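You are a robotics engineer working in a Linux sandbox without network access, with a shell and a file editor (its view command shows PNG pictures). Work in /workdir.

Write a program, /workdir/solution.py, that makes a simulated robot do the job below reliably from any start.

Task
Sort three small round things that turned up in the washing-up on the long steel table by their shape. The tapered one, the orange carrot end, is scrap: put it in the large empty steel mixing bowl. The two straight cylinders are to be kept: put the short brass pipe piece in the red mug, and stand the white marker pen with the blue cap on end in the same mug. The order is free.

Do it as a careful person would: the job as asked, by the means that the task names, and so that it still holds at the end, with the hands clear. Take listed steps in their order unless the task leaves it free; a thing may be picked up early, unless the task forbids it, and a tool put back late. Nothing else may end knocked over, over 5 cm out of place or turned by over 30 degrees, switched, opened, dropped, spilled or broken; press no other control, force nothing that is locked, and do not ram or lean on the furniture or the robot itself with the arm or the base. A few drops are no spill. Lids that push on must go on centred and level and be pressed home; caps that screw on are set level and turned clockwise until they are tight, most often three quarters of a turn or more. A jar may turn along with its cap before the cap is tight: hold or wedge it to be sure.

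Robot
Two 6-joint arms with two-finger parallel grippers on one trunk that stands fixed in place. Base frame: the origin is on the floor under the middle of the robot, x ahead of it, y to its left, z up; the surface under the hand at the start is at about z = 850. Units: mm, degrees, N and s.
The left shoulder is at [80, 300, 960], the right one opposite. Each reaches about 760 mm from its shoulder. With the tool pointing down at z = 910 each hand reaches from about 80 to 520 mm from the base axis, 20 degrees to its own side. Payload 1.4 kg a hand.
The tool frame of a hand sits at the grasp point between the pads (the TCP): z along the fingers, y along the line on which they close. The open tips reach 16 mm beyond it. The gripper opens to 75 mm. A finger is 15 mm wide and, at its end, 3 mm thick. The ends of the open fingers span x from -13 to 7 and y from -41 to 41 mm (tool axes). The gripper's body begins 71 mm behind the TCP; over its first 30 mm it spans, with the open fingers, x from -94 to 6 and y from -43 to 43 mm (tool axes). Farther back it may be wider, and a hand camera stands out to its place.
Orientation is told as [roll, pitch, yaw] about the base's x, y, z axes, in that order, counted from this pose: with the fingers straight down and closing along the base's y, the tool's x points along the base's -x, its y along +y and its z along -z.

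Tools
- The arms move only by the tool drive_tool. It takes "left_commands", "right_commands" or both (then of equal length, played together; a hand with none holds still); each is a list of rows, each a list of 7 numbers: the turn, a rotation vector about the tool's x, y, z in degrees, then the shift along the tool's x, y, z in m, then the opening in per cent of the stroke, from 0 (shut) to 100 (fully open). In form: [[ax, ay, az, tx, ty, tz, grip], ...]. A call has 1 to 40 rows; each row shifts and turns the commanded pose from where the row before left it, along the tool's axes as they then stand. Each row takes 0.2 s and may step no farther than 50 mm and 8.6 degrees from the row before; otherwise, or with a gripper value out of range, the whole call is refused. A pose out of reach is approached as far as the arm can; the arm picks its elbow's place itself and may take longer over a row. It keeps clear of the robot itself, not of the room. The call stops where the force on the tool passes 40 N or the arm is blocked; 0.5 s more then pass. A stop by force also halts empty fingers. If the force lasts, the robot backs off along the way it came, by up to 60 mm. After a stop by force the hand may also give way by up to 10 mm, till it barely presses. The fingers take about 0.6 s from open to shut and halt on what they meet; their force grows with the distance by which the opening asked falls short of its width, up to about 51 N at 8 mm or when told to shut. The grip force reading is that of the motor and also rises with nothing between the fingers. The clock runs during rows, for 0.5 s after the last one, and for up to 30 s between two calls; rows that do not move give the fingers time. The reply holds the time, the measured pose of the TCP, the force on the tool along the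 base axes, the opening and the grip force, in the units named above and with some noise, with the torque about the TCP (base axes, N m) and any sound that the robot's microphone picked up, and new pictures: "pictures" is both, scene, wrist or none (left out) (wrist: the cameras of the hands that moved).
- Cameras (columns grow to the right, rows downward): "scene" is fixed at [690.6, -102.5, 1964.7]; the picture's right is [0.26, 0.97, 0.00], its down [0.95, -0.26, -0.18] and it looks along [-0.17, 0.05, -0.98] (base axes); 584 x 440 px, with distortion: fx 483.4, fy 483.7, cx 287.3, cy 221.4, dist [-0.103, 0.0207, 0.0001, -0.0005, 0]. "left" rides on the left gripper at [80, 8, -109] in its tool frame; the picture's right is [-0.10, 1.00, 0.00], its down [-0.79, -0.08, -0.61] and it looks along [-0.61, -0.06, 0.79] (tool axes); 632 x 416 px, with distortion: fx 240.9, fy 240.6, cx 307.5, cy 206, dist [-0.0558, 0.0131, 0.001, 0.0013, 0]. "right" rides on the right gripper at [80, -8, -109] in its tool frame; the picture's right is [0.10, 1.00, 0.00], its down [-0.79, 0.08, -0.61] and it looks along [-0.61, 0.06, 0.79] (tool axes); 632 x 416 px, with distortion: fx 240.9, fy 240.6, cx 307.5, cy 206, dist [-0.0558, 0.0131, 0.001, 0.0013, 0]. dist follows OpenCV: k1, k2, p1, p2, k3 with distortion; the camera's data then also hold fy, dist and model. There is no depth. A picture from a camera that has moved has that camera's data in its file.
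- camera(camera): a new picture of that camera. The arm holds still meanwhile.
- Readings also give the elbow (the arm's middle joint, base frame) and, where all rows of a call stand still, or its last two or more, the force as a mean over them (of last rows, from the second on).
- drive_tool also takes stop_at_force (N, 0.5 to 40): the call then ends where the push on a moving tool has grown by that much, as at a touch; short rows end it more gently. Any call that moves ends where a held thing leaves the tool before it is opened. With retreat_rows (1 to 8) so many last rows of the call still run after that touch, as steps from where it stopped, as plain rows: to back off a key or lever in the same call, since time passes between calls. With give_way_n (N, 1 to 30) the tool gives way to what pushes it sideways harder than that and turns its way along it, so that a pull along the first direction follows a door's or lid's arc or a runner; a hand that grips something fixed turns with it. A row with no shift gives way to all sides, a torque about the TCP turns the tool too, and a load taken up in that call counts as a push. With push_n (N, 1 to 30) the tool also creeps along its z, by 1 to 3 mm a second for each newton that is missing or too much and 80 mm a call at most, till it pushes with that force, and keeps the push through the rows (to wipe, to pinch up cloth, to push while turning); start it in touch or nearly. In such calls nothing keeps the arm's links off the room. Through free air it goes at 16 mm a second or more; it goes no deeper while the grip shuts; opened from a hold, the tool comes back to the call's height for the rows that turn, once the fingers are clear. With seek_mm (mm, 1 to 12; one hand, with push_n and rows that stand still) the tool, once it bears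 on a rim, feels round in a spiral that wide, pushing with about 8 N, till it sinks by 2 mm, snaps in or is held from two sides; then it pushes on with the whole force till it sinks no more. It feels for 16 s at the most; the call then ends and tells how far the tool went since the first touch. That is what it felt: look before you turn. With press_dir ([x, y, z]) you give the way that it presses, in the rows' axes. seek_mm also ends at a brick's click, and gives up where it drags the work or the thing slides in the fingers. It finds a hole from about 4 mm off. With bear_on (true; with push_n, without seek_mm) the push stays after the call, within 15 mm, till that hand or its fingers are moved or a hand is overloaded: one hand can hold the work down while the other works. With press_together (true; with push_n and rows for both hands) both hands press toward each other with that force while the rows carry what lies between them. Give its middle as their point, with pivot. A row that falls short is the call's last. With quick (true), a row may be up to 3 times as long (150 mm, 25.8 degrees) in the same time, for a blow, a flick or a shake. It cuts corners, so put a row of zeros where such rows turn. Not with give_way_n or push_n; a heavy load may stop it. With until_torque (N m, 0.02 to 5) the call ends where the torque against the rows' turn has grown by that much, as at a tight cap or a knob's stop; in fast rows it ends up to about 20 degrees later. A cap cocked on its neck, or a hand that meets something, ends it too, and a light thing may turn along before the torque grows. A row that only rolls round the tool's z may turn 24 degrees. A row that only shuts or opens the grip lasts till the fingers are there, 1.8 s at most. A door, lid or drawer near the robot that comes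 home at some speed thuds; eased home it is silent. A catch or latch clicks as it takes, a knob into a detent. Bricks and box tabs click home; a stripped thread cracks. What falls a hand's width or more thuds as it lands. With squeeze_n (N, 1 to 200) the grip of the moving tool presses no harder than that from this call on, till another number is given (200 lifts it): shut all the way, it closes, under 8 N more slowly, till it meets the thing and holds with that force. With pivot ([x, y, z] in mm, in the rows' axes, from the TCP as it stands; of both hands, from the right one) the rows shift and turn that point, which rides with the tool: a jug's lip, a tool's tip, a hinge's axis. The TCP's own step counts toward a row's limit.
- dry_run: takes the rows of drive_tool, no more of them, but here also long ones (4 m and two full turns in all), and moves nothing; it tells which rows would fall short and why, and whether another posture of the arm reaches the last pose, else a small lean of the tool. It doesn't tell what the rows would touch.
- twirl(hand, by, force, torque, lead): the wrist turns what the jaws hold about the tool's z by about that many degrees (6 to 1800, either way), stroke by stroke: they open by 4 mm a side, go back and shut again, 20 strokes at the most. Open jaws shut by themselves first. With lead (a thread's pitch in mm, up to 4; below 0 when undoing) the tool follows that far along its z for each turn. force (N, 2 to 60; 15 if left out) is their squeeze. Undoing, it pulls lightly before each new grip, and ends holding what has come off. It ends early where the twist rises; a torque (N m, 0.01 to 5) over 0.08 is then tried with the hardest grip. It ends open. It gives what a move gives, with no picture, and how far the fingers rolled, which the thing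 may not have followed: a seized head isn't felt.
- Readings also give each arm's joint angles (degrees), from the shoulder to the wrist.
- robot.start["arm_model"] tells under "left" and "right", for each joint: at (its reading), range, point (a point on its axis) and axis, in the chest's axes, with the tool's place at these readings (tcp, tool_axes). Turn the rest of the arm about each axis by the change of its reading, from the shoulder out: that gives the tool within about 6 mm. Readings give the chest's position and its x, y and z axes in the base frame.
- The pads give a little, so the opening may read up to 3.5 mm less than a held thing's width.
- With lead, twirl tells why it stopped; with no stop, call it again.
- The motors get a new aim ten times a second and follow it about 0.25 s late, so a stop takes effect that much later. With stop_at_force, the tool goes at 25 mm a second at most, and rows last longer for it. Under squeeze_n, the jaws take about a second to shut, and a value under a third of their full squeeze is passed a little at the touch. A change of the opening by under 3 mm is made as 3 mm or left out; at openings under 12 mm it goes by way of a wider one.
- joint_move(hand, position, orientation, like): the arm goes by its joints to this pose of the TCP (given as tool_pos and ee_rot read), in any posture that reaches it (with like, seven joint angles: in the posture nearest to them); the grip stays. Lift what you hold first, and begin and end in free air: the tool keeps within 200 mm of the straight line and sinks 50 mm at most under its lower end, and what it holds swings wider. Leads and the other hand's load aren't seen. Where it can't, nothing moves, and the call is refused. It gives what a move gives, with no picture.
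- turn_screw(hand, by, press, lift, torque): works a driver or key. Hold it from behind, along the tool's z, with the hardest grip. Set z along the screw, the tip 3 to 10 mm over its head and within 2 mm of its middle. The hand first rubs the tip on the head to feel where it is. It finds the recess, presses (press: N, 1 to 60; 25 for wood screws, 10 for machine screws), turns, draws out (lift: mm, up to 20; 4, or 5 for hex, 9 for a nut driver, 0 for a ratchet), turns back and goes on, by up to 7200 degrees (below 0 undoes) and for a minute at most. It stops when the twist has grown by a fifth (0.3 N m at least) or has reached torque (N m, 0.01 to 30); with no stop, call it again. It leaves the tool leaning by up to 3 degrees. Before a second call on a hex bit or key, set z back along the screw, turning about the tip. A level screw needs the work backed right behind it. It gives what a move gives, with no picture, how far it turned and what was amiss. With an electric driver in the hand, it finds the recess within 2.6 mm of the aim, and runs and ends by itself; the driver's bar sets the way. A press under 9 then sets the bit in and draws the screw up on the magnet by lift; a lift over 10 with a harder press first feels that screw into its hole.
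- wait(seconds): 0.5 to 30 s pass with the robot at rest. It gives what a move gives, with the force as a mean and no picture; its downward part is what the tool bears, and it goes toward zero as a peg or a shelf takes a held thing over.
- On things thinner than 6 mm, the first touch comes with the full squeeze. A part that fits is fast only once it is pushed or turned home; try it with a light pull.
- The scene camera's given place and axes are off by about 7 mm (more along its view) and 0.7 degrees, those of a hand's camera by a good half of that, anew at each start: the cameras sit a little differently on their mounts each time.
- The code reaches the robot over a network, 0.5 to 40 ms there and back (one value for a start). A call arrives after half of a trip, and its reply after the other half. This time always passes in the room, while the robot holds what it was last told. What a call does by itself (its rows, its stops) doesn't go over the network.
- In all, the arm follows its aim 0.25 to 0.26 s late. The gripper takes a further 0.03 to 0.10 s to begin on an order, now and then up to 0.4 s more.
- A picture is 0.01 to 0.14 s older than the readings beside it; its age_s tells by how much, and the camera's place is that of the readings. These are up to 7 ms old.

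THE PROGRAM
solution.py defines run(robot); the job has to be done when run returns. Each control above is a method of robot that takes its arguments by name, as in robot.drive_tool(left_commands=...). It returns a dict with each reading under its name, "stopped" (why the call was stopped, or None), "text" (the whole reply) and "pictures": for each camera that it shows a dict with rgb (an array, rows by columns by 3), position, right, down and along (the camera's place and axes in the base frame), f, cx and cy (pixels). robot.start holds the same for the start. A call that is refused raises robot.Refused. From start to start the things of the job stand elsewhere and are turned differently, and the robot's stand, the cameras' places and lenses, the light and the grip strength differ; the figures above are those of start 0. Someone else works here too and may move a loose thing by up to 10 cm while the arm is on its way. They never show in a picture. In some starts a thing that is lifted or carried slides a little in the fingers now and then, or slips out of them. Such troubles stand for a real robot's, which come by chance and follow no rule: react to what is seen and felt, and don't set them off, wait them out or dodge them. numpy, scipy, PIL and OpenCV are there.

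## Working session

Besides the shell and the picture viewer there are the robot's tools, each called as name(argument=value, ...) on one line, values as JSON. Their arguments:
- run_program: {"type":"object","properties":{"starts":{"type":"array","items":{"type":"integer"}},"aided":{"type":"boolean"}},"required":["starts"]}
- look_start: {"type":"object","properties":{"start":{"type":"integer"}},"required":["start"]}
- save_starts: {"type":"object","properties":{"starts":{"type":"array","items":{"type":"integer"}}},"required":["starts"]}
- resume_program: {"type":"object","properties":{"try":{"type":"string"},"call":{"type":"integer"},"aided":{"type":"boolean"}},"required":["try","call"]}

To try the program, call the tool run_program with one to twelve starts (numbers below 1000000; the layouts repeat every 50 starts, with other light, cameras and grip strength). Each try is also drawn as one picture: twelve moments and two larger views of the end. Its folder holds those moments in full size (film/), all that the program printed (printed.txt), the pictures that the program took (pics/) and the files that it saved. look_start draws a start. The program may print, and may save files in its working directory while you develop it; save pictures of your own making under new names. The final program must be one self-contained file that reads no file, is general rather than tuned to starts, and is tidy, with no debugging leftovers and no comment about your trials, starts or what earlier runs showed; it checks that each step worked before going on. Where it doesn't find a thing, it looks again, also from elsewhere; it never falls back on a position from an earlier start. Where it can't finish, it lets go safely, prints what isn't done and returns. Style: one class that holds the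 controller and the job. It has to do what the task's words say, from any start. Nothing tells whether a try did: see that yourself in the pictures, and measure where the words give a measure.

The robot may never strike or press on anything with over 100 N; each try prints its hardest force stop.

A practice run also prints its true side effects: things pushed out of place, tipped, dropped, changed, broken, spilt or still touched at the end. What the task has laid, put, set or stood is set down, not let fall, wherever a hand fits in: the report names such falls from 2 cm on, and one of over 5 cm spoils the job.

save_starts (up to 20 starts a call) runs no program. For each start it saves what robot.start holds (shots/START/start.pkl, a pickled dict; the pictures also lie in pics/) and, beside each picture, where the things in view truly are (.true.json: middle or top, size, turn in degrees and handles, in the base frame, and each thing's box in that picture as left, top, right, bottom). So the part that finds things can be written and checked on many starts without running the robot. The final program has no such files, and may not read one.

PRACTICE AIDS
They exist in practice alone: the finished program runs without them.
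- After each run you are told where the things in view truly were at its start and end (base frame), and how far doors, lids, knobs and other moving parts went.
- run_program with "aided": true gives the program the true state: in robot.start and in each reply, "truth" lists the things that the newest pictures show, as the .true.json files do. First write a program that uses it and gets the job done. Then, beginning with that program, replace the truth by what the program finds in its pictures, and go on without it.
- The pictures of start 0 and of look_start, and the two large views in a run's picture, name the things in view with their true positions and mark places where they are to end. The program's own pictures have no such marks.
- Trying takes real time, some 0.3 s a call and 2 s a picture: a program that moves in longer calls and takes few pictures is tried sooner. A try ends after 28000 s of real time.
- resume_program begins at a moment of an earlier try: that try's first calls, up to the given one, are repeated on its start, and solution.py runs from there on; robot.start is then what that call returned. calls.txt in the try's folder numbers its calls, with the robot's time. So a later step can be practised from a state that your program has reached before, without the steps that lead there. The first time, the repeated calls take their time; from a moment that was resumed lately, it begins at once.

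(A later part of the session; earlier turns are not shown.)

```bash
cd /workdir/dev && sed -n 1,420p p3.py
```

```text
    # ------------------------------------------------------------ planning

    def obstacles(self):
        """Distance functions of the room and of what stands in it."""
        def surroundings(points):
            x, y = points[..., 0] - self.front, points[..., 1]
            return np.minimum(FREE_DEPTH - 8.0 - x, np.maximum(20.0 - x, np.minimum(550.0 - y, y - self.bowl[1] + 160)))

        def cylinder(centre, axis, half_length, radius):
            return lambda points: cylinder_gap(points, centre, axis, half_length, radius)

        gaps = {"table": lambda points: points[..., 2] - TABLE, "surroundings": surroundings,
                "bowl": partial(wall_gap, middle=self.bowl, profile=BOWL_WALL)}
        gaps.update({name: cylinder(*self.pose(name), HALF_LENGTH[name], RADIUS[name]) for name in self.pitch})
        if "mug" in self.pitch:
            middle = self.pose("mug")[0]
            gaps["mug"] = partial(wall_gap, middle=middle, profile=MUG_WALL)
            gaps["handle"] = cylinder(middle + 57.0 * heading(self.handle) + 3.0 * UP, UP, 33.0, 17.0)
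            if "pen" in self.in_mug:
                gaps["pen"] = cylinder(middle + 72.0 * UP, UP, 24.0, 58.0)
        return gaps

    def clearance(self, hand, joints, model, load, skip=(), close=()):
        """The least gap round a hand and its load at each row of joint readings.

        Gaps to obstacles that the fingers have to come close to count threefold. The load may then all but touch.
        """
        points, radii = self.body(hand, joints, np.vstack([load, model]))
        position, axes = self.true_pose(OTHER[hand])
        least = (np.linalg.norm(points - position - axes @ HAND_MIDDLE, axis=-1) - radii).min(-1) - HAND_RADIUS
        for key, distance in self.obstacles().items():
            if key not in skip:
                gaps = distance(points) - radii
                own, loaded = gaps[..., len(load):], gaps[..., :len(load)].min(-1, initial=np.inf)
                if key in close:
                    own = own * np.where(radii[len(load):] > 0, 1.0, 3.0)
                    loaded = np.inf if key == "table" else SAFE + 10 * (loaded + 1)
                elif close:
                    loaded = SAFE + 2 * loaded
                least = np.minimum(least, np.minimum(own.min(-1), loaded))
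        return least

    def rate(self, joints, clearance):
        """How good poses are, from their clearance and from how near the joints come to their limits."""
        margins = joint_margins(joints)
        score = np.minimum(clearance, ROOMY) - 0.4 * np.maximum(14.0 - margins, 0.0).sum(-1)
        return np.where((margins.min(-1) > 0) & (clearance >= SAFE - min(self.setbacks, 4)), score, -np.inf)

    def noise(self, count):
        """Random costs that grow with the setbacks, so that a plan that failed isn't simply made again."""
        return min(self.setbacks, 4) * self.random.normal(size=count)

    def choose(self, hand, positions, axes, costs, approaches, **shapes):
        """The best of these tool poses together with its straight way in, or None if none will do."""
        joints = self.joints_for(hand, positions, axes)
        costs = costs + self.noise(len(positions))
        bounds, scores = self.rate(joints, ROOMY) - costs, np.full(len(joints), -np.inf)
        queue = np.argsort(-bounds)[:np.isfinite(bounds).sum()]
        for count in (8, 24, 72):
            while len(queue) and bounds[queue[0]] > scores.max():
                batch, queue = queue[:100], queue[100:]
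                scores[batch] = self.rate(joints[batch], self.clearance(hand, joints[batch], **shapes)) - costs[batch]
            best = np.argsort(-scores)[:min(np.isfinite(scores).sum(), count)]
            if not len(best):
                break
            ways, at_end = approaches(positions[best], axes[best]), scores[best, None]
            line = positions[best, None, None] + ways[:, :, None] * np.linspace(0.2, 1.0, 5)[:, None]
            path = self.joints_for(hand, line, np.broadcast_to(axes[best, None, None], line.shape + (3,)))
            along = self.rate(path, self.clearance(hand, path, **shapes)) - costs[best, None, None]
            total = (np.minimum(along.min(-1), at_end) + at_end) / 2 - 0.3 * np.arange(len(ways[0]))
            first, second = np.unravel_index(np.argmax(total), total.shape)
            if np.isfinite(total[first, second]):
                index, way = best[first], ways[first, second]
                return {"score": total[first, second], "hand": hand, "index": index, "position": positions[index],
                        "axes": axes[index], "way": way, "via": 0.4 * way}
            scores[best] = -np.inf
        return None

    def plan_set_down(self, hand, name, centre, axis, goal):
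        """Where to let go of a thing held like this: in the mug, in the bowl, or at a place on the table.

        The pipe piece goes to one side of the mug, and the pen slides down the wall at the other side.
        """
        spot = goal if isinstance(goal, tuple) else None
        axis = axis * np.sign(axis @ centre + 1e-9)
        load = load_model(name, centre, axis)
        model = hand_model(np.ptp(load[:, 1]) + (-2.5 if name == "pipe" else 9.0))
        if spot:
            middle, floor, tilts = np.array(spot[:2]), TABLE, np.arange(-36.0, 71.0, 2.0)
        elif goal == "bowl":
            middle, floor, tilts = self.bowl, BOWL_FLOOR, np.arange(-36.0, 71.0, 6.0)
        else:
            middle, floor, tilts = self.pose("mug")[0][:2], MUG_FLOOR, np.arange(-24.0, 91.0, 4.0)
        options = []
        for tilt in tilts:
            axes = tool_axes(0.0, tilt)
            lean = np.degrees(np.arccos(min(abs(axes[2] @ axis), 1.0)))
            lift = (floor - (load[:, :3] @ axes[2]).min()) * UP - axes @ centre * [1, 1, 0]
            if spot and abs(lean - (0.0 if spot[3] else 90.0)) < (4.0 if spot[3] else 6.0):
                options.append((tilt, lift, abs(lean - (0.0 if spot[3] else 90.0))))
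            elif goal == "bowl":
                options += [(tilt, lift + offset, 0.15 * min(lean, 90 - lean) + 0.05 * np.linalg.norm(offset))
                            for offset in grid([-50, 0, 50], [0], [0])]
            elif goal == "mug" and name == "pen" and lean <= 21 and axes[2] @ centre < -25:
                options += [(tilt, lift + (offset - HALF_LENGTH[name] * axes @ axis) * [1, 1, 0], 0.15 * lean)
                            for offset in 22.0 * heading(np.arange(0.0, 360.0, 30.0))]
            elif goal == "mug" and name == "pipe" and tilt % 8 == 0:
                shape = np.vstack([load, model])
                ahead, _, fall = deepest_in_mug(np.column_stack([shape[:, :3] @ axes.T, shape[:, 3]]), axes @ centre)
                lift[2] = MUG_FLOOR - (shape[:, :3] @ axes[2]).min()
                fall += lift[2] + (load[:, :3] @ axes[2]).min() - MUG_FLOOR
                if fall < 46:
                    options.append((tilt, lift + [ahead, 0.0, fall], 0.6 * fall + 0.3 * min(lean, 30.0)))
        if not options:
            return None
        index, azimuths = grid(np.arange(len(options)), AZIMUTHS).T
        tilts, offsets, costs = (np.array(column)[index.astype(int)] for column in zip(*options))
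        positions = np.r_[middle, 0.0] + (turn(azimuths[:, None] * UP) @ offsets[..., None])[..., 0]
        axes = tool_axes(azimuths, tilts)
        foot = centre + HALF_LENGTH[name] * axis
        if spot and not spot[3]:
            costs = np.where(np.abs(axes @ axis @ heading(spot[2])) > 0.985, costs, np.inf)
        if goal == "mug" and "pipe" in self.in_mug:
            for point, room, weight in ((foot, 36.0, 1.0), (foot - 40.0 * axis, 24.0, 0.4)):
                apart = np.linalg.norm((positions + axes @ point)[:, :2] - middle - self.in_mug["pipe"], axis=1)
                costs = costs + weight * np.maximum(room - apart, 0.0)

        def approaches(positions, axes):
            if name == "pen" and goal == "mug":
                return (105.0 * UP + (np.r_[middle, 0.0] - positions - axes @ foot) * [1, 1, 0])[:, None]
            slants = np.array([0.4, 1.0, 0.0] if goal == "mug" else [0.0, 0.4, 1.0])
            return (125.0 if goal == "bowl" else 70.0) * unit(UP - slants[:, None] * axes[:, None, :, 2])

        plan = self.choose(hand, positions, axes, costs, approaches, model=model, load=load, skip=(name,),
                           close=("table", "mug") if goal == "mug" else ("table",))
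        if plan and name == "pen" and goal == "mug":
            to_wall = -3.0 * unit(plan["way"] * [1, 1, 0])
            plan.update(position=plan["position"] + to_wall, way=plan["way"] - to_wall, via=52.0 * UP)
        return plan and dict(plan, anchor=None if spot else goal)

    def plan_grasp(self, hand, name, goal, pose=None, worth=None):
        """The best grasp of a thing with which it can also be set down at the goal."""
        middle, axis = pose or self.pose(name)
        upright, worth, plans = abs(axis[2]) > 0.5, worth or self.worth(hand, name, goal), []
        for shift, yaw, room, cost, angles in grasp_styles(name, axis, goal == "mug"):
            azimuth, skew, roll = angles.T
            spot = middle + ((shift - 0.12 * abs(roll[:, None])) * UP if upright else shift * heading(azimuth + yaw))
            swing_room = [0.0, 0.0, 0.0, 0.3 * abs(skew).max() * (name == "pen")]
            for tilt in np.arange(-36.0, 67.0, 6.0):
                centre, held_axis = hold = make_hold(name, upright, tilt, shift, yaw)
                load, axes = load_model(name, *hold), tool_axes(azimuth + skew, np.full(len(angles), tilt), roll)
                width, positions = np.ptp(load[:, 1]), spot - axes @ (centre + shift * held_axis)
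                costs = cost + 0.2 * abs(skew) + 0.25 * abs(roll) + 0.08 * abs(tilt - 20)
                plan = self.choose(hand, positions, axes, costs, ways_in, model=hand_model(width + room),
                                   load=load + swing_room, skip=(name,), close=("table",))
                if plan:
                    plans.append(dict(plan, anchor=name, goal=goal, hold=hold, width=width, opening=width + room,
                                      score=plan["score"] + worth(upright, tilt, shift, yaw)))
        return best_of(plans)

    def exposure(self, centres):
        """How far a load that fell from here might bounce beyond where it can be picked up again."""
        scatter = 30.0 + 0.6 * (centres[..., 2] - TABLE)
        return np.maximum(np.abs(centres[..., 0] - self.front - LANE) + scatter - LANE, 0.0)

    def plan_lift(self, hand, way_in):
        """The way up for a thing just gripped: low and away from the table's edge where there is room for that."""
        position, axes = self.true_pose(hand)
        ways = np.vstack([way_in, 55.0 * unit(grid([0.0, 0.4, 0.8], [-0.6, 0.0, 0.6], [1.0])),
                          55.0 * unit(grid([1.0], [-0.8, 0.0, 0.8], [0.35, 0.65]))])
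        steps = ways[:, None] * np.linspace(0.2, 1.0, 5)[:, None]
        joints = self.joints_for(hand, position + steps, np.broadcast_to(axes, steps.shape + (3,)))
        along = self.rate(joints, self.clearance(hand, joints, hand_model(self.opening(hand)), self.load(hand),
                                                 close=("table",)))
        centres = self.held_pose()[0] + steps
        risk = self.exposure(centres).mean(1) + self.exposure(centres[:, -1] * [1, 1, 0] + (TABLE + 100) * UP)
        return position + ways[np.argmax(along.mean(1) - 0.3 * risk + 0.1 * ways[:, 2])], axes

    def worth(self, hand, name, goal):
        """A function that tells how well the thing can be set down at the goal from a given kind of hold."""
        @cache
        def score(*kind):
            plan = self.plan_set_down(hand, name, *make_hold(name, *kind), goal)
            return plan["score"] if plan else -np.inf
        return score

    def room_around(self, name, points):
        """How far a thing, given by points on it, is from whatever else stands on the table."""
        return np.min([gap(points).min(-1) for key, gap in self.obstacles().items() if key not in (name, "table")], 0)

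    def free_spots(self, hand, name, upright):
        """Places (x, y, yaw, pitch) on the table with room for a thing, the handiest for this hand first."""
        spots = grid(self.front + np.array([40.0, 60.0, 85.0, 110.0]), np.arange(-150.0, 451.0, 25.0),
                     [0.0] if upright else np.arange(-90.0, 90.0, 22.5), [90.0 if upright else 0.0])
        shape = load_model(name, np.zeros(3), UP if upright else heading(0.0))[:, :3]
        centres = np.column_stack([spots[:, :2], np.full(len(spots), TABLE - shape[:, 2].min())])
        points = centres[:, None] + shape @ np.swapaxes(turn(spots[:, 2:3] * UP), 1, 2)
        room, inland = self.room_around(name, points), points[..., 0].min(1) - self.front
        costs = (np.linalg.norm(centres - arm_base(hand), axis=1) - 2.0 * np.minimum(room, 70.0)
                 - 2.0 * np.minimum(inland, 45.0) + 10 * self.noise(len(spots)))
        outside = np.linalg.norm(spots[:, :2] - self.bowl, axis=1) > BOWL_WALL[-1, 0]
        return [tuple(spots[i]) for i in np.argsort(costs) if room[i] > 15 and inland[i] > 5 and outside[i]]

    def plan_direct(self, name):
        return best_of(self.plan_grasp(hand, name, GOALS[name]) for hand in HANDS)

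    def plan_relay(self, name):
        """A grasp for moving a thing to a place on the table from where it can be taken to its goal."""
        goal, upright = GOALS[name], bool(self.pitch[name])
        target = np.r_[self.bowl, TABLE] if goal == "bowl" else self.pose("mug")[0]
        plans = []
        for last in sorted(HANDS, key=lambda hand: np.linalg.norm(target - arm_base(hand))):
            worth = self.worth(last, name, goal)
            for spot in self.free_spots(last, name, upright)[:40]:
                if np.linalg.norm(spot[:2] - self.pose(name)[0][:2]) < 25:
                    continue
                onward = self.plan_grasp(last, name, goal, self.pose(name, spot[:3]), worth)
                for hand in HANDS if onward else ():
                    plan = self.plan_grasp(hand, name, spot)
                    if plan:
                        plans.append(dict(plan, score=plan["score"] + onward["score"]))
                if len(plans) >= 4:
                    break
            if plans:
                break
        return best_of(plans)

    def plan_push(self, name):
        """A way for shut fingers to push a thing that can't be gripped where it is out into the open."""
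        (middle, axis), model, plans = self.pose(name), hand_model(0.0), []
        shape = load_model(name, middle, axis)[:, :3]
        azimuth, tilt, roll, run_up = grid(AZIMUTHS[::2], range(-24, 61, 12), range(-36, 37, 12), range(7, 24, 4)).T
        axes = tool_axes(azimuth, tilt, roll)
        tips = (axes @ FINGER_TIP) * [1, 1, 0] + ((model[:40, :3] @ axes[:, 2].T).min(0) - 3.0)[:, None] * UP
        for direction in heading(np.arange(0.0, 360.0, 30.0)):
            swept = shape + np.linspace(0.0, PUSH, 6)[:, None, None] * direction
            room, slant = self.room_around(name, swept), abs(direction @ axis)
            if room.min() < room[0] - 2 or room[-1] < room[0] + 15 or swept[-1, :, 0].min() < self.front + 35:
                continue
            flank = 1 / max(slant / HALF_LENGTH[name], np.sqrt(1 - slant ** 2) / RADIUS[name])
            positions = np.r_[middle[:2], TABLE] - (flank + run_up[:, None]) * direction - tips
            strokes = (PUSH + run_up[:, None]) * direction
            for hand in HANDS:
                shapes = {"model": model, "load": self.load(hand), "close": ("table", "surroundings", name)}
                ends = self.joints_for(hand, positions + strokes, axes)
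                at_end = self.rate(ends, ROOMY)
                ends = ends[np.isfinite(at_end)]
                at_end[np.isfinite(at_end)] = self.rate(ends, self.clearance(hand, ends, skip=(name,), **shapes))
                costs = 0.5 * run_up + 10 * slant * (name == "pen") - 0.3 * min(room[-1], 70.0) - at_end
                plan = self.choose(hand, positions, axes, costs, ways_in, **shapes)
                if plan:
                    plans.append(dict(plan, anchor=name, stroke=strokes[plan["index"]]))
        return best_of(plans)

    def rate_routes(self, hand, routes):
        """The cost of each route, given by its corners' joint readings, and whether it keeps clear."""
        model, load = hand_model(self.opening(hand)), self.load(hand)
        lines = [resample(route, 0.5) for route in routes]
        lengths = np.array([len(line) for line in lines]) / 2
        steps = int(np.clip(np.median(lengths) / 2.5, 10, 60))
        samples = np.array([line[np.linspace(0, len(line) - 1, steps).astype(int)] for line in lines])
        (places, axes), ends = self.true_pose(hand, samples), routes[0, [0, -1]]
        from_ends = np.linalg.norm(places[:, :, None] - self.true_pose(hand, ends)[0], axis=-1)
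        wanted = np.minimum((self.clearance(hand, ends, model, load) - 2 + 0.3 * from_ends).min(-1), TRAVEL_CLEARANCE)
        clearance = self.clearance(hand, samples, model, load)
        lack = np.maximum(wanted - clearance, 0.0)
        costs = (12 * lack.max(1) + 30 * lack.mean(1) + lengths
                 + 0.2 * np.linalg.norm(np.diff(places, axis=1), axis=-1).sum(1))
        if len(load):
            centres = places + axes @ self.held["centre"]
            risk = self.exposure(centres)
            costs += 2.0 * risk.mean(1) + risk.max(1) + 0.2 * centres[..., 2].max(1)
        return costs, (clearance >= np.minimum(wanted, SAFE)).all(1)

    def plan_route(self, hand, goal):
        """Joint readings along a way to the goal's that keeps clear and carries a load low over the table."""
        start, count = self.joints(hand), 70
        shares = self.random.uniform([0.0, 0.55], [0.45, 1.0], (count, 2))
        places, axes = self.true_pose(hand, start + shares[..., None] * (goal - start))
        size = np.linspace(0.0, 1.0, count)[:, None, None]
        places = places + size * self.random.uniform([-130, -60, -10], [70, 60, 200], (count, 2, 3))
        tilts = size * self.random.uniform(-10, 50, (count, 2, 1)) * [0, -1, 0]
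        vias = self.joints_for(hand, places, axes @ turn(tilts.reshape(-1, 3)).reshape(count, 2, 3, 3))
        for spread in (12.0, 8.0, 5.0, 0.0):
            routes = np.array([[start, *pair, goal] for pair in np.clip(vias, JOINT_LOW, JOINT_HIGH)])
            costs, clear = self.rate_routes(hand, routes)
            best = np.argmin(costs)
            vias = routes[best, 1:3] + spread * size[::2] * self.random.normal(size=(count // 2, 2, 6))
        if not clear[best]:
            raise RuntimeError(f"no clear way for the {hand} arm")
        return np.vstack([resample(routes[best, i:i + 2], 2.5)[1:] for i in range(3)])

    def load(self, hand):
        if self.held and self.held["hand"] == hand:
            return load_model(self.held["name"], self.held["centre"], self.held["axis"])
        return np.zeros((0, 4))

    # ------------------------------------------------------------ moving

    def call(self, hand, control, /, **arguments):
        """Use one of the robot's controls. After a stop or a refusal, go on from where the hand is."""
        try:
            self.reading = control(**arguments)
            trouble = self.reading["stopped"]
        except self.robot.Refused as refusal:
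            trouble = f"refused: {refusal}"
        if trouble:
            self.command[hand], self.bias[hand] = self.read_pose(hand), np.zeros(6)
            raise RuntimeError(f"a move of the {hand} arm ended early ({trouble})")

    def drive(self, hand, rows, **options):
        for first in range(0, len(rows), 40):
            self.call(hand, self.robot.drive_tool, **{hand + "_commands": rows[first:first + 40]}, **options)

    def set_opening(self, hand, opening, **options):
        self.grip[hand] = float(np.clip(100 * opening / STROKE, 0, 100))
        self.drive(hand, [[0.0] * 6 + [self.grip[hand]]] * 3, **options)

    def follow(self, hand, path):
        """Drive through these joint readings.

        Each joint is led by what its friction holds it back, and the command is offset by the bias:
        a shift and a turn, learnt from where the arm comes to rest.
        """
        start = here = self.joints(hand)
        (position, axes), bias, lead, rows = self.command[hand], self.bias[hand], np.zeros(6), []
        for joints in path:
            moving = np.abs(joints - here) > 0.08
            lead, here = np.where(moving, np.sign(joints - here) * FRICTION_LAG, lead), np.where(moving, joints, here)
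            aim, aim_axes = forward(hand, joints + lead)
            step, rotation = aim + bias[:3] - position, axes.T @ turn_between(axes, turn(bias[3:]) @ aim_axes)
            parts = int(max(np.linalg.norm(step) / 35, np.linalg.norm(rotation) / 6)) + 1
            for _ in range(parts):
                rows.append([*(rotation / parts).tolist(), *(axes.T @ step / parts / 1000).tolist(), self.grip[hand]])
                position, axes = position + step / parts, axes @ turn(rotation / parts)
        self.command[hand] = position, axes
        self.drive(hand, rows + [[0.0] * 6 + [self.grip[hand]]])
        reached = self.joints(hand)
        trail = np.clip(path[-1] + lead - reached, -FRICTION_LAG, FRICTION_LAG)
        felt, felt_axes = forward(hand, reached + np.where((reached - start) * np.sign(lead) > 0.3, lead, trail))
        bias = bias + 0.6 * np.r_[aim - felt, turn_between(felt_axes, aim_axes)]
        self.bias[hand] = np.clip(bias, -MOST_BIAS, MOST_BIAS)

    def settle(self, hand, position, axes, tolerance):
        """Correct the tool's place by the least joint motion. The tolerance widens with each try."""
        def error(joints):
            place, turned = self.true_pose(hand, joints)
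            return np.r_[place - position, 2.0 * turn_between(axes, turned)]

        for tries in range(7):
            miss, slope = jacobian(error, self.joints(hand))
            if np.linalg.norm(miss[:3]) < tolerance + 0.6 * tries:
                return
            if tries == 6 or (tries >= 2 and np.linalg.norm(miss[:3]) > 11):
                raise RuntimeError(f"the {hand} hand is held up")
            self.follow(hand, [self.joints(hand) - np.linalg.solve(slope.T @ slope + np.eye(6), slope.T @ miss)])

    def glide(self, hand, position, axes, tolerance=None):
        """Move the tool straight to a pose in short stages; with a tolerance, check that it gets there."""
        start, start_axes = self.true_pose(hand)
        rotation = turn_between(start_axes, axes)
        stages = int(max(np.linalg.norm(position - start) / 20, np.linalg.norm(rotation) / 10)) + 1
        for share in np.arange(1, stages + 1) / stages:
            aim = start + share * (position - start), turn(share * rotation) @ start_axes
            joints = np.clip(self.joints_for(hand, *aim), JOINT_LOW - [3, 3, 8, 3, 3, 3], JOINT_HIGH + 3)
            self.follow(hand, np.linspace(self.joints(hand), joints, 4)[1:])
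            if tolerance:
                self.settle(hand, *aim, tolerance if share == 1 else max(tolerance, 6.5))

    def travel(self, hand, joints):
        self.withdraw(hand)
        if np.abs(joints - self.joints(hand)).max() > 2:
            self.follow(hand, self.plan_route(hand, np.clip(joints, JOINT_LOW - 3, JOINT_HIGH + 3)))

    def withdraw(self, hand):
        """Back out along the way that the hand came in."""
        if hand in self.way_out:
            self.glide(hand, *self.way_out[hand])
            del self.way_out[hand]

    def park(self, hand):
        """Take the arm aside. A joint move there also sets the commanded pose to a known one."""
        joints = PARKED * [SIDE[hand], 1, 1, 1, 1, 1]
        if np.abs(joints - self.joints(hand)).max() > 3:
            self.travel(hand, joints)
            position, axes = forward(hand, joints)
            angles = Rotation.from_matrix(axes @ TOOL_DOWN).as_euler("xyz", degrees=True)
            self.call(hand, self.robot.joint_move, hand=hand, position=position.tolist(), orientation=angles.tolist())
            self.command[hand], self.bias[hand] = (position, axes), np.zeros(6)

    # ------------------------------------------------------------ the job

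    def read_scene(self, view):
        """Find everything in a scene picture.

        A pipe piece that was let go inside the mug may be hidden there; it counts as in it unless it shows elsewhere.
        """
        self.scene, shown = view, {}
        self.bowl = self.find_bowl()
        if self.front_pixel is None:
            self.front_pixel = self.find_front()
        self.front = back_project(self.camera("scene", view), self.front_pixel, TABLE)[0, 0]
        self.forget(self.look("scene", ["mug"], view)[1])
        if "mug" in self.pitch:
            self.find_handle()
            shown = self.look_into_mug()
        if "pen" in shown and "pipe" in self.in_mug:
            shown.setdefault("pipe", self.in_mug["pipe"])
        self.forget(shown)
        seen, gone, _ = self.look("scene", [name for name in GOALS if name not in shown], view)
        self.forget(gone)
        if "pipe" in self.in_mug and "pipe" not in seen:
            shown.setdefault("pipe", self.in_mug["pipe"])
        self.in_mug = shown

    def survey(self):
        """Park the arms and look over the table."""
        for hand in HANDS:
            self.park(hand)
```

```bash
cd /workdir/dev && sed -n 420,800p p3.py
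```

```text
            self.park(hand)
        self.read_scene(self.picture("scene"))

    def forget(self, names):
        for name in names:
            self.pitch.pop(name, None)

    def look_from(self, hand, target, names, direction, distances, heights, tilts):
        """Look for things around a place with a hand's camera, from the handiest of these poses."""
        back, height, tilt, aside = grid(distances, heights, tilts, [-20, -10, 0, 10, 20]).T
        positions = target * [1, 1, 0] - back[:, None] * heading(direction + aside) + height[:, None] * UP
        joints = self.joints_for(hand, positions, tool_axes(direction + aside, tilt))
        clearance = self.clearance(hand, joints, hand_model(STROKE), self.load(hand)) - TRAVEL_CLEARANCE
        costs = 0.03 * (back + height) + 0.1 * (tilt + abs(aside)) + self.noise(len(joints))
        scores = self.rate(joints, clearance) - costs
        if np.isfinite(scores.max()):
            self.travel(hand, joints[np.argmax(scores)])
            self.look(hand, names)

    def look_closer(self, hand, target, names):
        direction = bearing(target - arm_base(hand))
        self.look_from(hand, target, names, direction, np.arange(110, 271, 40), [1030, 1060], [15, 25, 35])

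    def watch_mug(self, hand):
        """Have an idle hand look at the mug from the side."""
        self.set_opening(hand, STROKE)
        self.look_from(hand, self.pose("mug")[0], ["mug"], -60.0 * SIDE[hand], [270, 310, 350], [1110], [50, 56])

    def watch_hold(self):
        """Measure from the side how the held thing stands to the mug. False if the mug doesn't show."""
        eye = OTHER[self.held["hand"]]
        view = self.picture(eye)
        if "mug" not in self.look(eye, ["mug"], view)[0]:
            return False
        self.measure_hold(eye, view)
        return True

    def missing(self):
        return [name for name in SHAPES if name not in self.pitch and name not in self.in_mug]

    def look_around(self):
        """Look along the table with the hands' cameras for what the scene camera doesn't show."""
        for hand, y in (("left", 120.0), ("right", -30.0), ("left", 340.0), ("right", self.bowl[1])):
            if self.missing():
                self.set_opening(hand, STROKE)
                self.look_closer(hand, np.array([self.front + 110, y, TABLE]), self.missing())
                self.park(hand)

    def is_done(self, name):
        if GOALS[name] == "mug":
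            return name in self.in_mug
        return name in self.pitch and np.linalg.norm(self.pose(name)[0][:2] - self.bowl) < BOWL_WALL[3, 0]

    def snapshot(self):
        """The two ends of each thing. Those of a held thing are in the tool frame."""
        poses = {name: self.pose(name) for name in self.pitch}
        if self.held:
            poses[self.held["name"]] = self.held["centre"], self.held["axis"]
        return dict({name: ends_of(name, *pose) for name, pose in poses.items()}, bowl=np.array([[*self.bowl, TABLE]]))

    def check_anchor(self, hand, anchor):
        """Look again at the thing that the hand is going for. The scene camera settles what the hand's leaves open."""
        wanted = {anchor} & set(SHAPES)
        seen, gone, unsure = self.look(hand, wanted)
        self.check_hold()
        if self.held and (self.held["name"], anchor) == ("pen", "mug") and self.watch_hold():
            seen.add("mug")
        in_doubt = (wanted | gone | unsure) - seen
        if in_doubt or anchor == "bowl":
            self.scene = self.picture("scene")
        if anchor == "bowl":
            bowl = self.find_bowl()
            if np.linalg.norm(bowl - self.bowl) > 20:
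                self.bowl = bowl
        if in_doubt:
            found, lost, _ = self.look("scene", in_doubt, self.scene)
            if anchor in (gone | lost) - found - seen:
                raise RuntimeError(f"the {anchor} is not where it was")

    def approach(self, plan):
        """Go in to a planned pose in stages, looking on the way. False if the plan has to be made anew."""
        hand, anchor, axes, before = plan["hand"], plan["anchor"], plan["axes"], self.snapshot()
        self.travel(hand, self.joints_for(hand, plan["position"] + plan["way"], axes))
        position = plan["position"]
        stages = [(plan["way"], 8.0), (plan["via"], 2.5)] + ([] if self.held else [(np.zeros(3), 2.5)])
        for offset, tolerance in stages:
            self.way_out[hand] = (position + plan["way"], axes)
            self.glide(hand, position + offset, axes, tolerance)
            self.check_anchor(hand, anchor)
            moved = {name: ends - before.get(name, np.inf) for name, ends in self.snapshot().items()}
            changed = [name for name, shift in moved.items() if np.abs(shift).max() > 7]
            if changed:
                far = [name for name in changed if np.abs(moved[name]).max() > 20]
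                if far and not self.held:
                    raise RuntimeError(f"the {far[0]} has moved")
                if "mug" in far:
                    self.scene = self.picture("scene")
                    self.find_handle()
                return False
            position = plan["position"] + (moved[anchor].mean(0) if anchor else 0.0)
            if self.held:
                lower = np.argmin(before[self.held["name"]] @ axes[2])
                position = position - axes @ moved[self.held["name"]][lower]
        if self.held:
            self.lower(hand, position, axes, 2.0 if (self.held["name"], anchor) == ("pipe", "mug") else 6.0)
        else:
            self.settle(hand, position, axes, 1.5)
        return True

    def lower(self, hand, position, axes, tolerance):
        """Bring a held thing down to its place, then stop pressing, so that the hand stays put when it opens."""
        free_bias = self.bias[hand]
        self.glide(hand, position, axes, tolerance)
        self.bias[hand] = free_bias
        self.follow(hand, [self.joints(hand)])

    def check_hold(self):
        if self.held and self.opening(self.held["hand"]) < LEAST_WIDTH[self.held["name"]]:
            name, self.held = self.held["name"], None
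            raise RuntimeError(f"the {name} is not in the fingers")

    def pick(self, plan):
        hand, name, goal = plan["hand"], plan["anchor"], plan["goal"]
        for _ in range(5):
            self.withdraw(hand)
            self.set_opening(hand, plan["opening"])
            if self.approach(plan):
                break
            plan = self.plan_grasp(hand, name, goal)
            if not plan:
                raise RuntimeError(f"the {name} can't be taken where it is now")
        else:
            raise RuntimeError(f"the {name} doesn't stay in one place")
        self.set_opening(hand, 0.0, squeeze_n=SQUEEZE[name])
        if not LEAST_WIDTH[name] < self.opening(hand) < plan["width"] + 6:
            self.set_opening(hand, plan["opening"])
            raise RuntimeError(f"the fingers did not close on the {name}")
        centre, axis = plan["hold"]
        axis = axis * np.sign(self.pose(name)[1] @ plan["axes"] @ axis)
        self.held = {"hand": hand, "name": name, "goal": goal, "grasp": (centre, axis), "centre": centre, "axis": axis}
        self.forget([name])
        self.way_out[hand] = self.plan_lift(hand, plan["way"])
        self.withdraw(hand)
        self.look(hand)
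        self.check_hold()

    def push(self, plan):
        hand, axes, stroke = plan["hand"], plan["axes"], plan["stroke"]
        self.set_opening(hand, 0.0)
        if self.approach(plan):
            end = self.true_pose(hand)[0] + stroke
            self.glide(hand, end, axes, 6.0)
            self.way_out[hand] = (end - 0.4 * stroke + plan["way"], axes)
        self.withdraw(hand)

    def foot_in_mug(self):
        """Where the held pen's lower end is from the middle of the mug's floor; infinitely high if it's outside."""
        ends = ends_of("pen", *self.held_pose()) - np.r_[self.pose("mug")[0][:2], MUG_FLOOR]
        foot = ends[np.argmin(ends[:, 2])]
        return foot if np.linalg.norm(foot[:2]) < RADIUS["mug"] else np.full(3, np.inf)

    def put_down(self):
        """Set the held thing down at its goal or, failing that, on the table."""
        hand, name = self.held["hand"], self.held["name"]
        if (name, self.held["goal"]) == ("pen", "mug"):
            self.watch_mug(OTHER[hand])
        for _ in range(5):
            goals = [self.held["goal"]] if self.held["goal"] else []
            for upright in [False] if name == "pen" else [True, False]:
                goals += self.free_spots(hand, name, upright)[:20]
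            for goal in goals:
                plan = self.plan_set_down(hand, name, self.held["centre"], self.held["axis"], goal)
                if plan:
                    break
            else:
                raise RuntimeError(f"no place for the {name}")
            if self.approach(plan):
                if (name, goal) == ("pen", "mug") and self.watch_hold() and self.foot_in_mug()[2] > 8 + self.setbacks:
                    raise RuntimeError("the pen doesn't reach the mug's floor")
                self.release(goal == "mug")
                if goal == GOALS[name]:
                    self.setbacks = 0
                return
        raise RuntimeError(f"the {name} doesn't get to its place")

    def release(self, in_mug):
        hand, name = self.held["hand"], self.held["name"]
        (centre, axis), (position, axes) = self.held_pose(), self.true_pose(hand)
        self.held = None
        self.set_opening(hand, self.opening(hand) + (7.0 if name == "pipe" and in_mug else 16.0))
        if in_mug:
            self.in_mug[name] = (centre - self.pose("mug")[0])[:2]
            if name == "pen":
                self.way_out[hand] = (position - 80.0 * axes[:, 2] + 15.0 * UP, axes)
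        else:
            self.place_anew(name, np.r_[centre[:2], bearing(axis)], 90 * np.round(axis[2]))
        self.withdraw(hand)

    def next_plan(self):
        """The best plan for one of the things that are left; with none, they are searched for anew.

        The pen waits for the pipe piece, which needs the room in the mug, unless that seems beyond hope.
        """
        names = [name for name in GOALS if name in self.pitch and not self.is_done(name)
                 and (GOALS[name] == "bowl" or "mug" in self.pitch)]
        ready = [name for name in names if name != "pen" or self.is_done("pipe")]
        waiting = [name for name in names if name not in ready and self.setbacks >= MOST_SETBACKS - 3]
        for group in (ready, waiting):
            for planner in (self.plan_direct, self.plan_relay, self.plan_push):
                plan = best_of(planner(name) for name in group)
                if plan:
                    return plan
        self.forget(names)
        raise RuntimeError("no way found to take what is left")

    def recover(self):
        """After a setback: back out, and look again at a held thing and at the mug that it is meant for.

        A pen that got stuck well above the mug's floor has met the pipe piece there.
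        """
        with suppress(RuntimeError):
            self.check_hold()
        if self.held and self.held["name"] == "pen" and "pipe" in self.in_mug and "mug" in self.pitch:
            foot = self.foot_in_mug()
            if 14 < foot[2] < 60:
                self.in_mug["pipe"] = foot[:2]
        for hand in HANDS:
            if not self.grip[hand] and not (self.held and self.held["hand"] == hand):
                self.set_opening(hand, 28.0)
            self.withdraw(hand)
        if self.held and self.held["goal"] == "mug":
            self.watch_mug(OTHER[self.held["hand"]])
            self.look("scene", ["mug"])
        self.check_hold()

    def get_ready(self):
        """Raise the hands, and tie each hand's camera to its fingers and to the things on the table.

        A hand beside the bowl first backs out from under the rim.
        """
        for hand in HANDS:
            position, axes = self.true_pose(hand)
            if position[2] < TABLE + 100:
                outward = np.r_[position[:2] - self.bowl, 0.0]
                if 0 < np.linalg.norm(outward) - BOWL_WALL[-1, 0] < 160:
                    position = position + 35.0 * unit(outward)
                    self.glide(hand, position, axes)
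                self.glide(hand, position + [-20.0, 0.0, 130.0], turn([0.0, -25.0, 0.0]) @ axes)
        self.survey()
        for hand, names in (("right", ["carrot", "mug"]), ("left", ["pipe", "mug"])):
            if hand not in self.mount:
                self.calibrate_mount(hand)
                known = [self.pose(name)[0] for name in names if name in self.pitch]
                self.look_closer(hand, np.mean(known or [[self.front + 110, 50.0, TABLE]], axis=0), names)
                self.park(hand)

    def give_up(self):
        """Set a held thing down, take the arms aside and tell what is left."""
        with suppress(RuntimeError):
            self.recover()
            if self.held:
                self.held["goal"] = None
                self.put_down()
        if self.held:
            hand = self.held["hand"]
            position, axes = self.way_out[hand] = self.true_pose(hand)
            height = (position + self.load(hand)[:, :3] @ axes.T)[:, 2].min() - TABLE
            with suppress(RuntimeError):
                self.lower(hand, position - height * UP, axes, 6.0)
            with suppress(RuntimeError):
                self.release(False)
        with suppress(RuntimeError):
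            self.survey()
        for name in GOALS:
            if not self.is_done(name):
                print(f"Not done: the {name} is not in the {GOALS[name]}.")

    def work(self):
        self.read_scene(make_view(self.reading["pictures"]["scene"]))
        for _ in range(MOST_ROUNDS):
            try:
                self.recover()
                if len(self.mount) < len(HANDS):
                    self.get_ready()
                if not self.held:
                    self.survey()
                    self.look_around()
                    if all(self.is_done(name) for name in GOALS):
                        return
                    plan = self.next_plan()
                    if "stroke" in plan:
                        self.push(plan)
                        continue
                    self.pick(plan)
                self.put_down()
            except RuntimeError as setback:
                print("Setback:", setback)
                self.setbacks += 1
                if self.setbacks == MOST_SETBACKS:
                    break
        self.give_up()


def run(robot):
    Sorter(robot).work()
```

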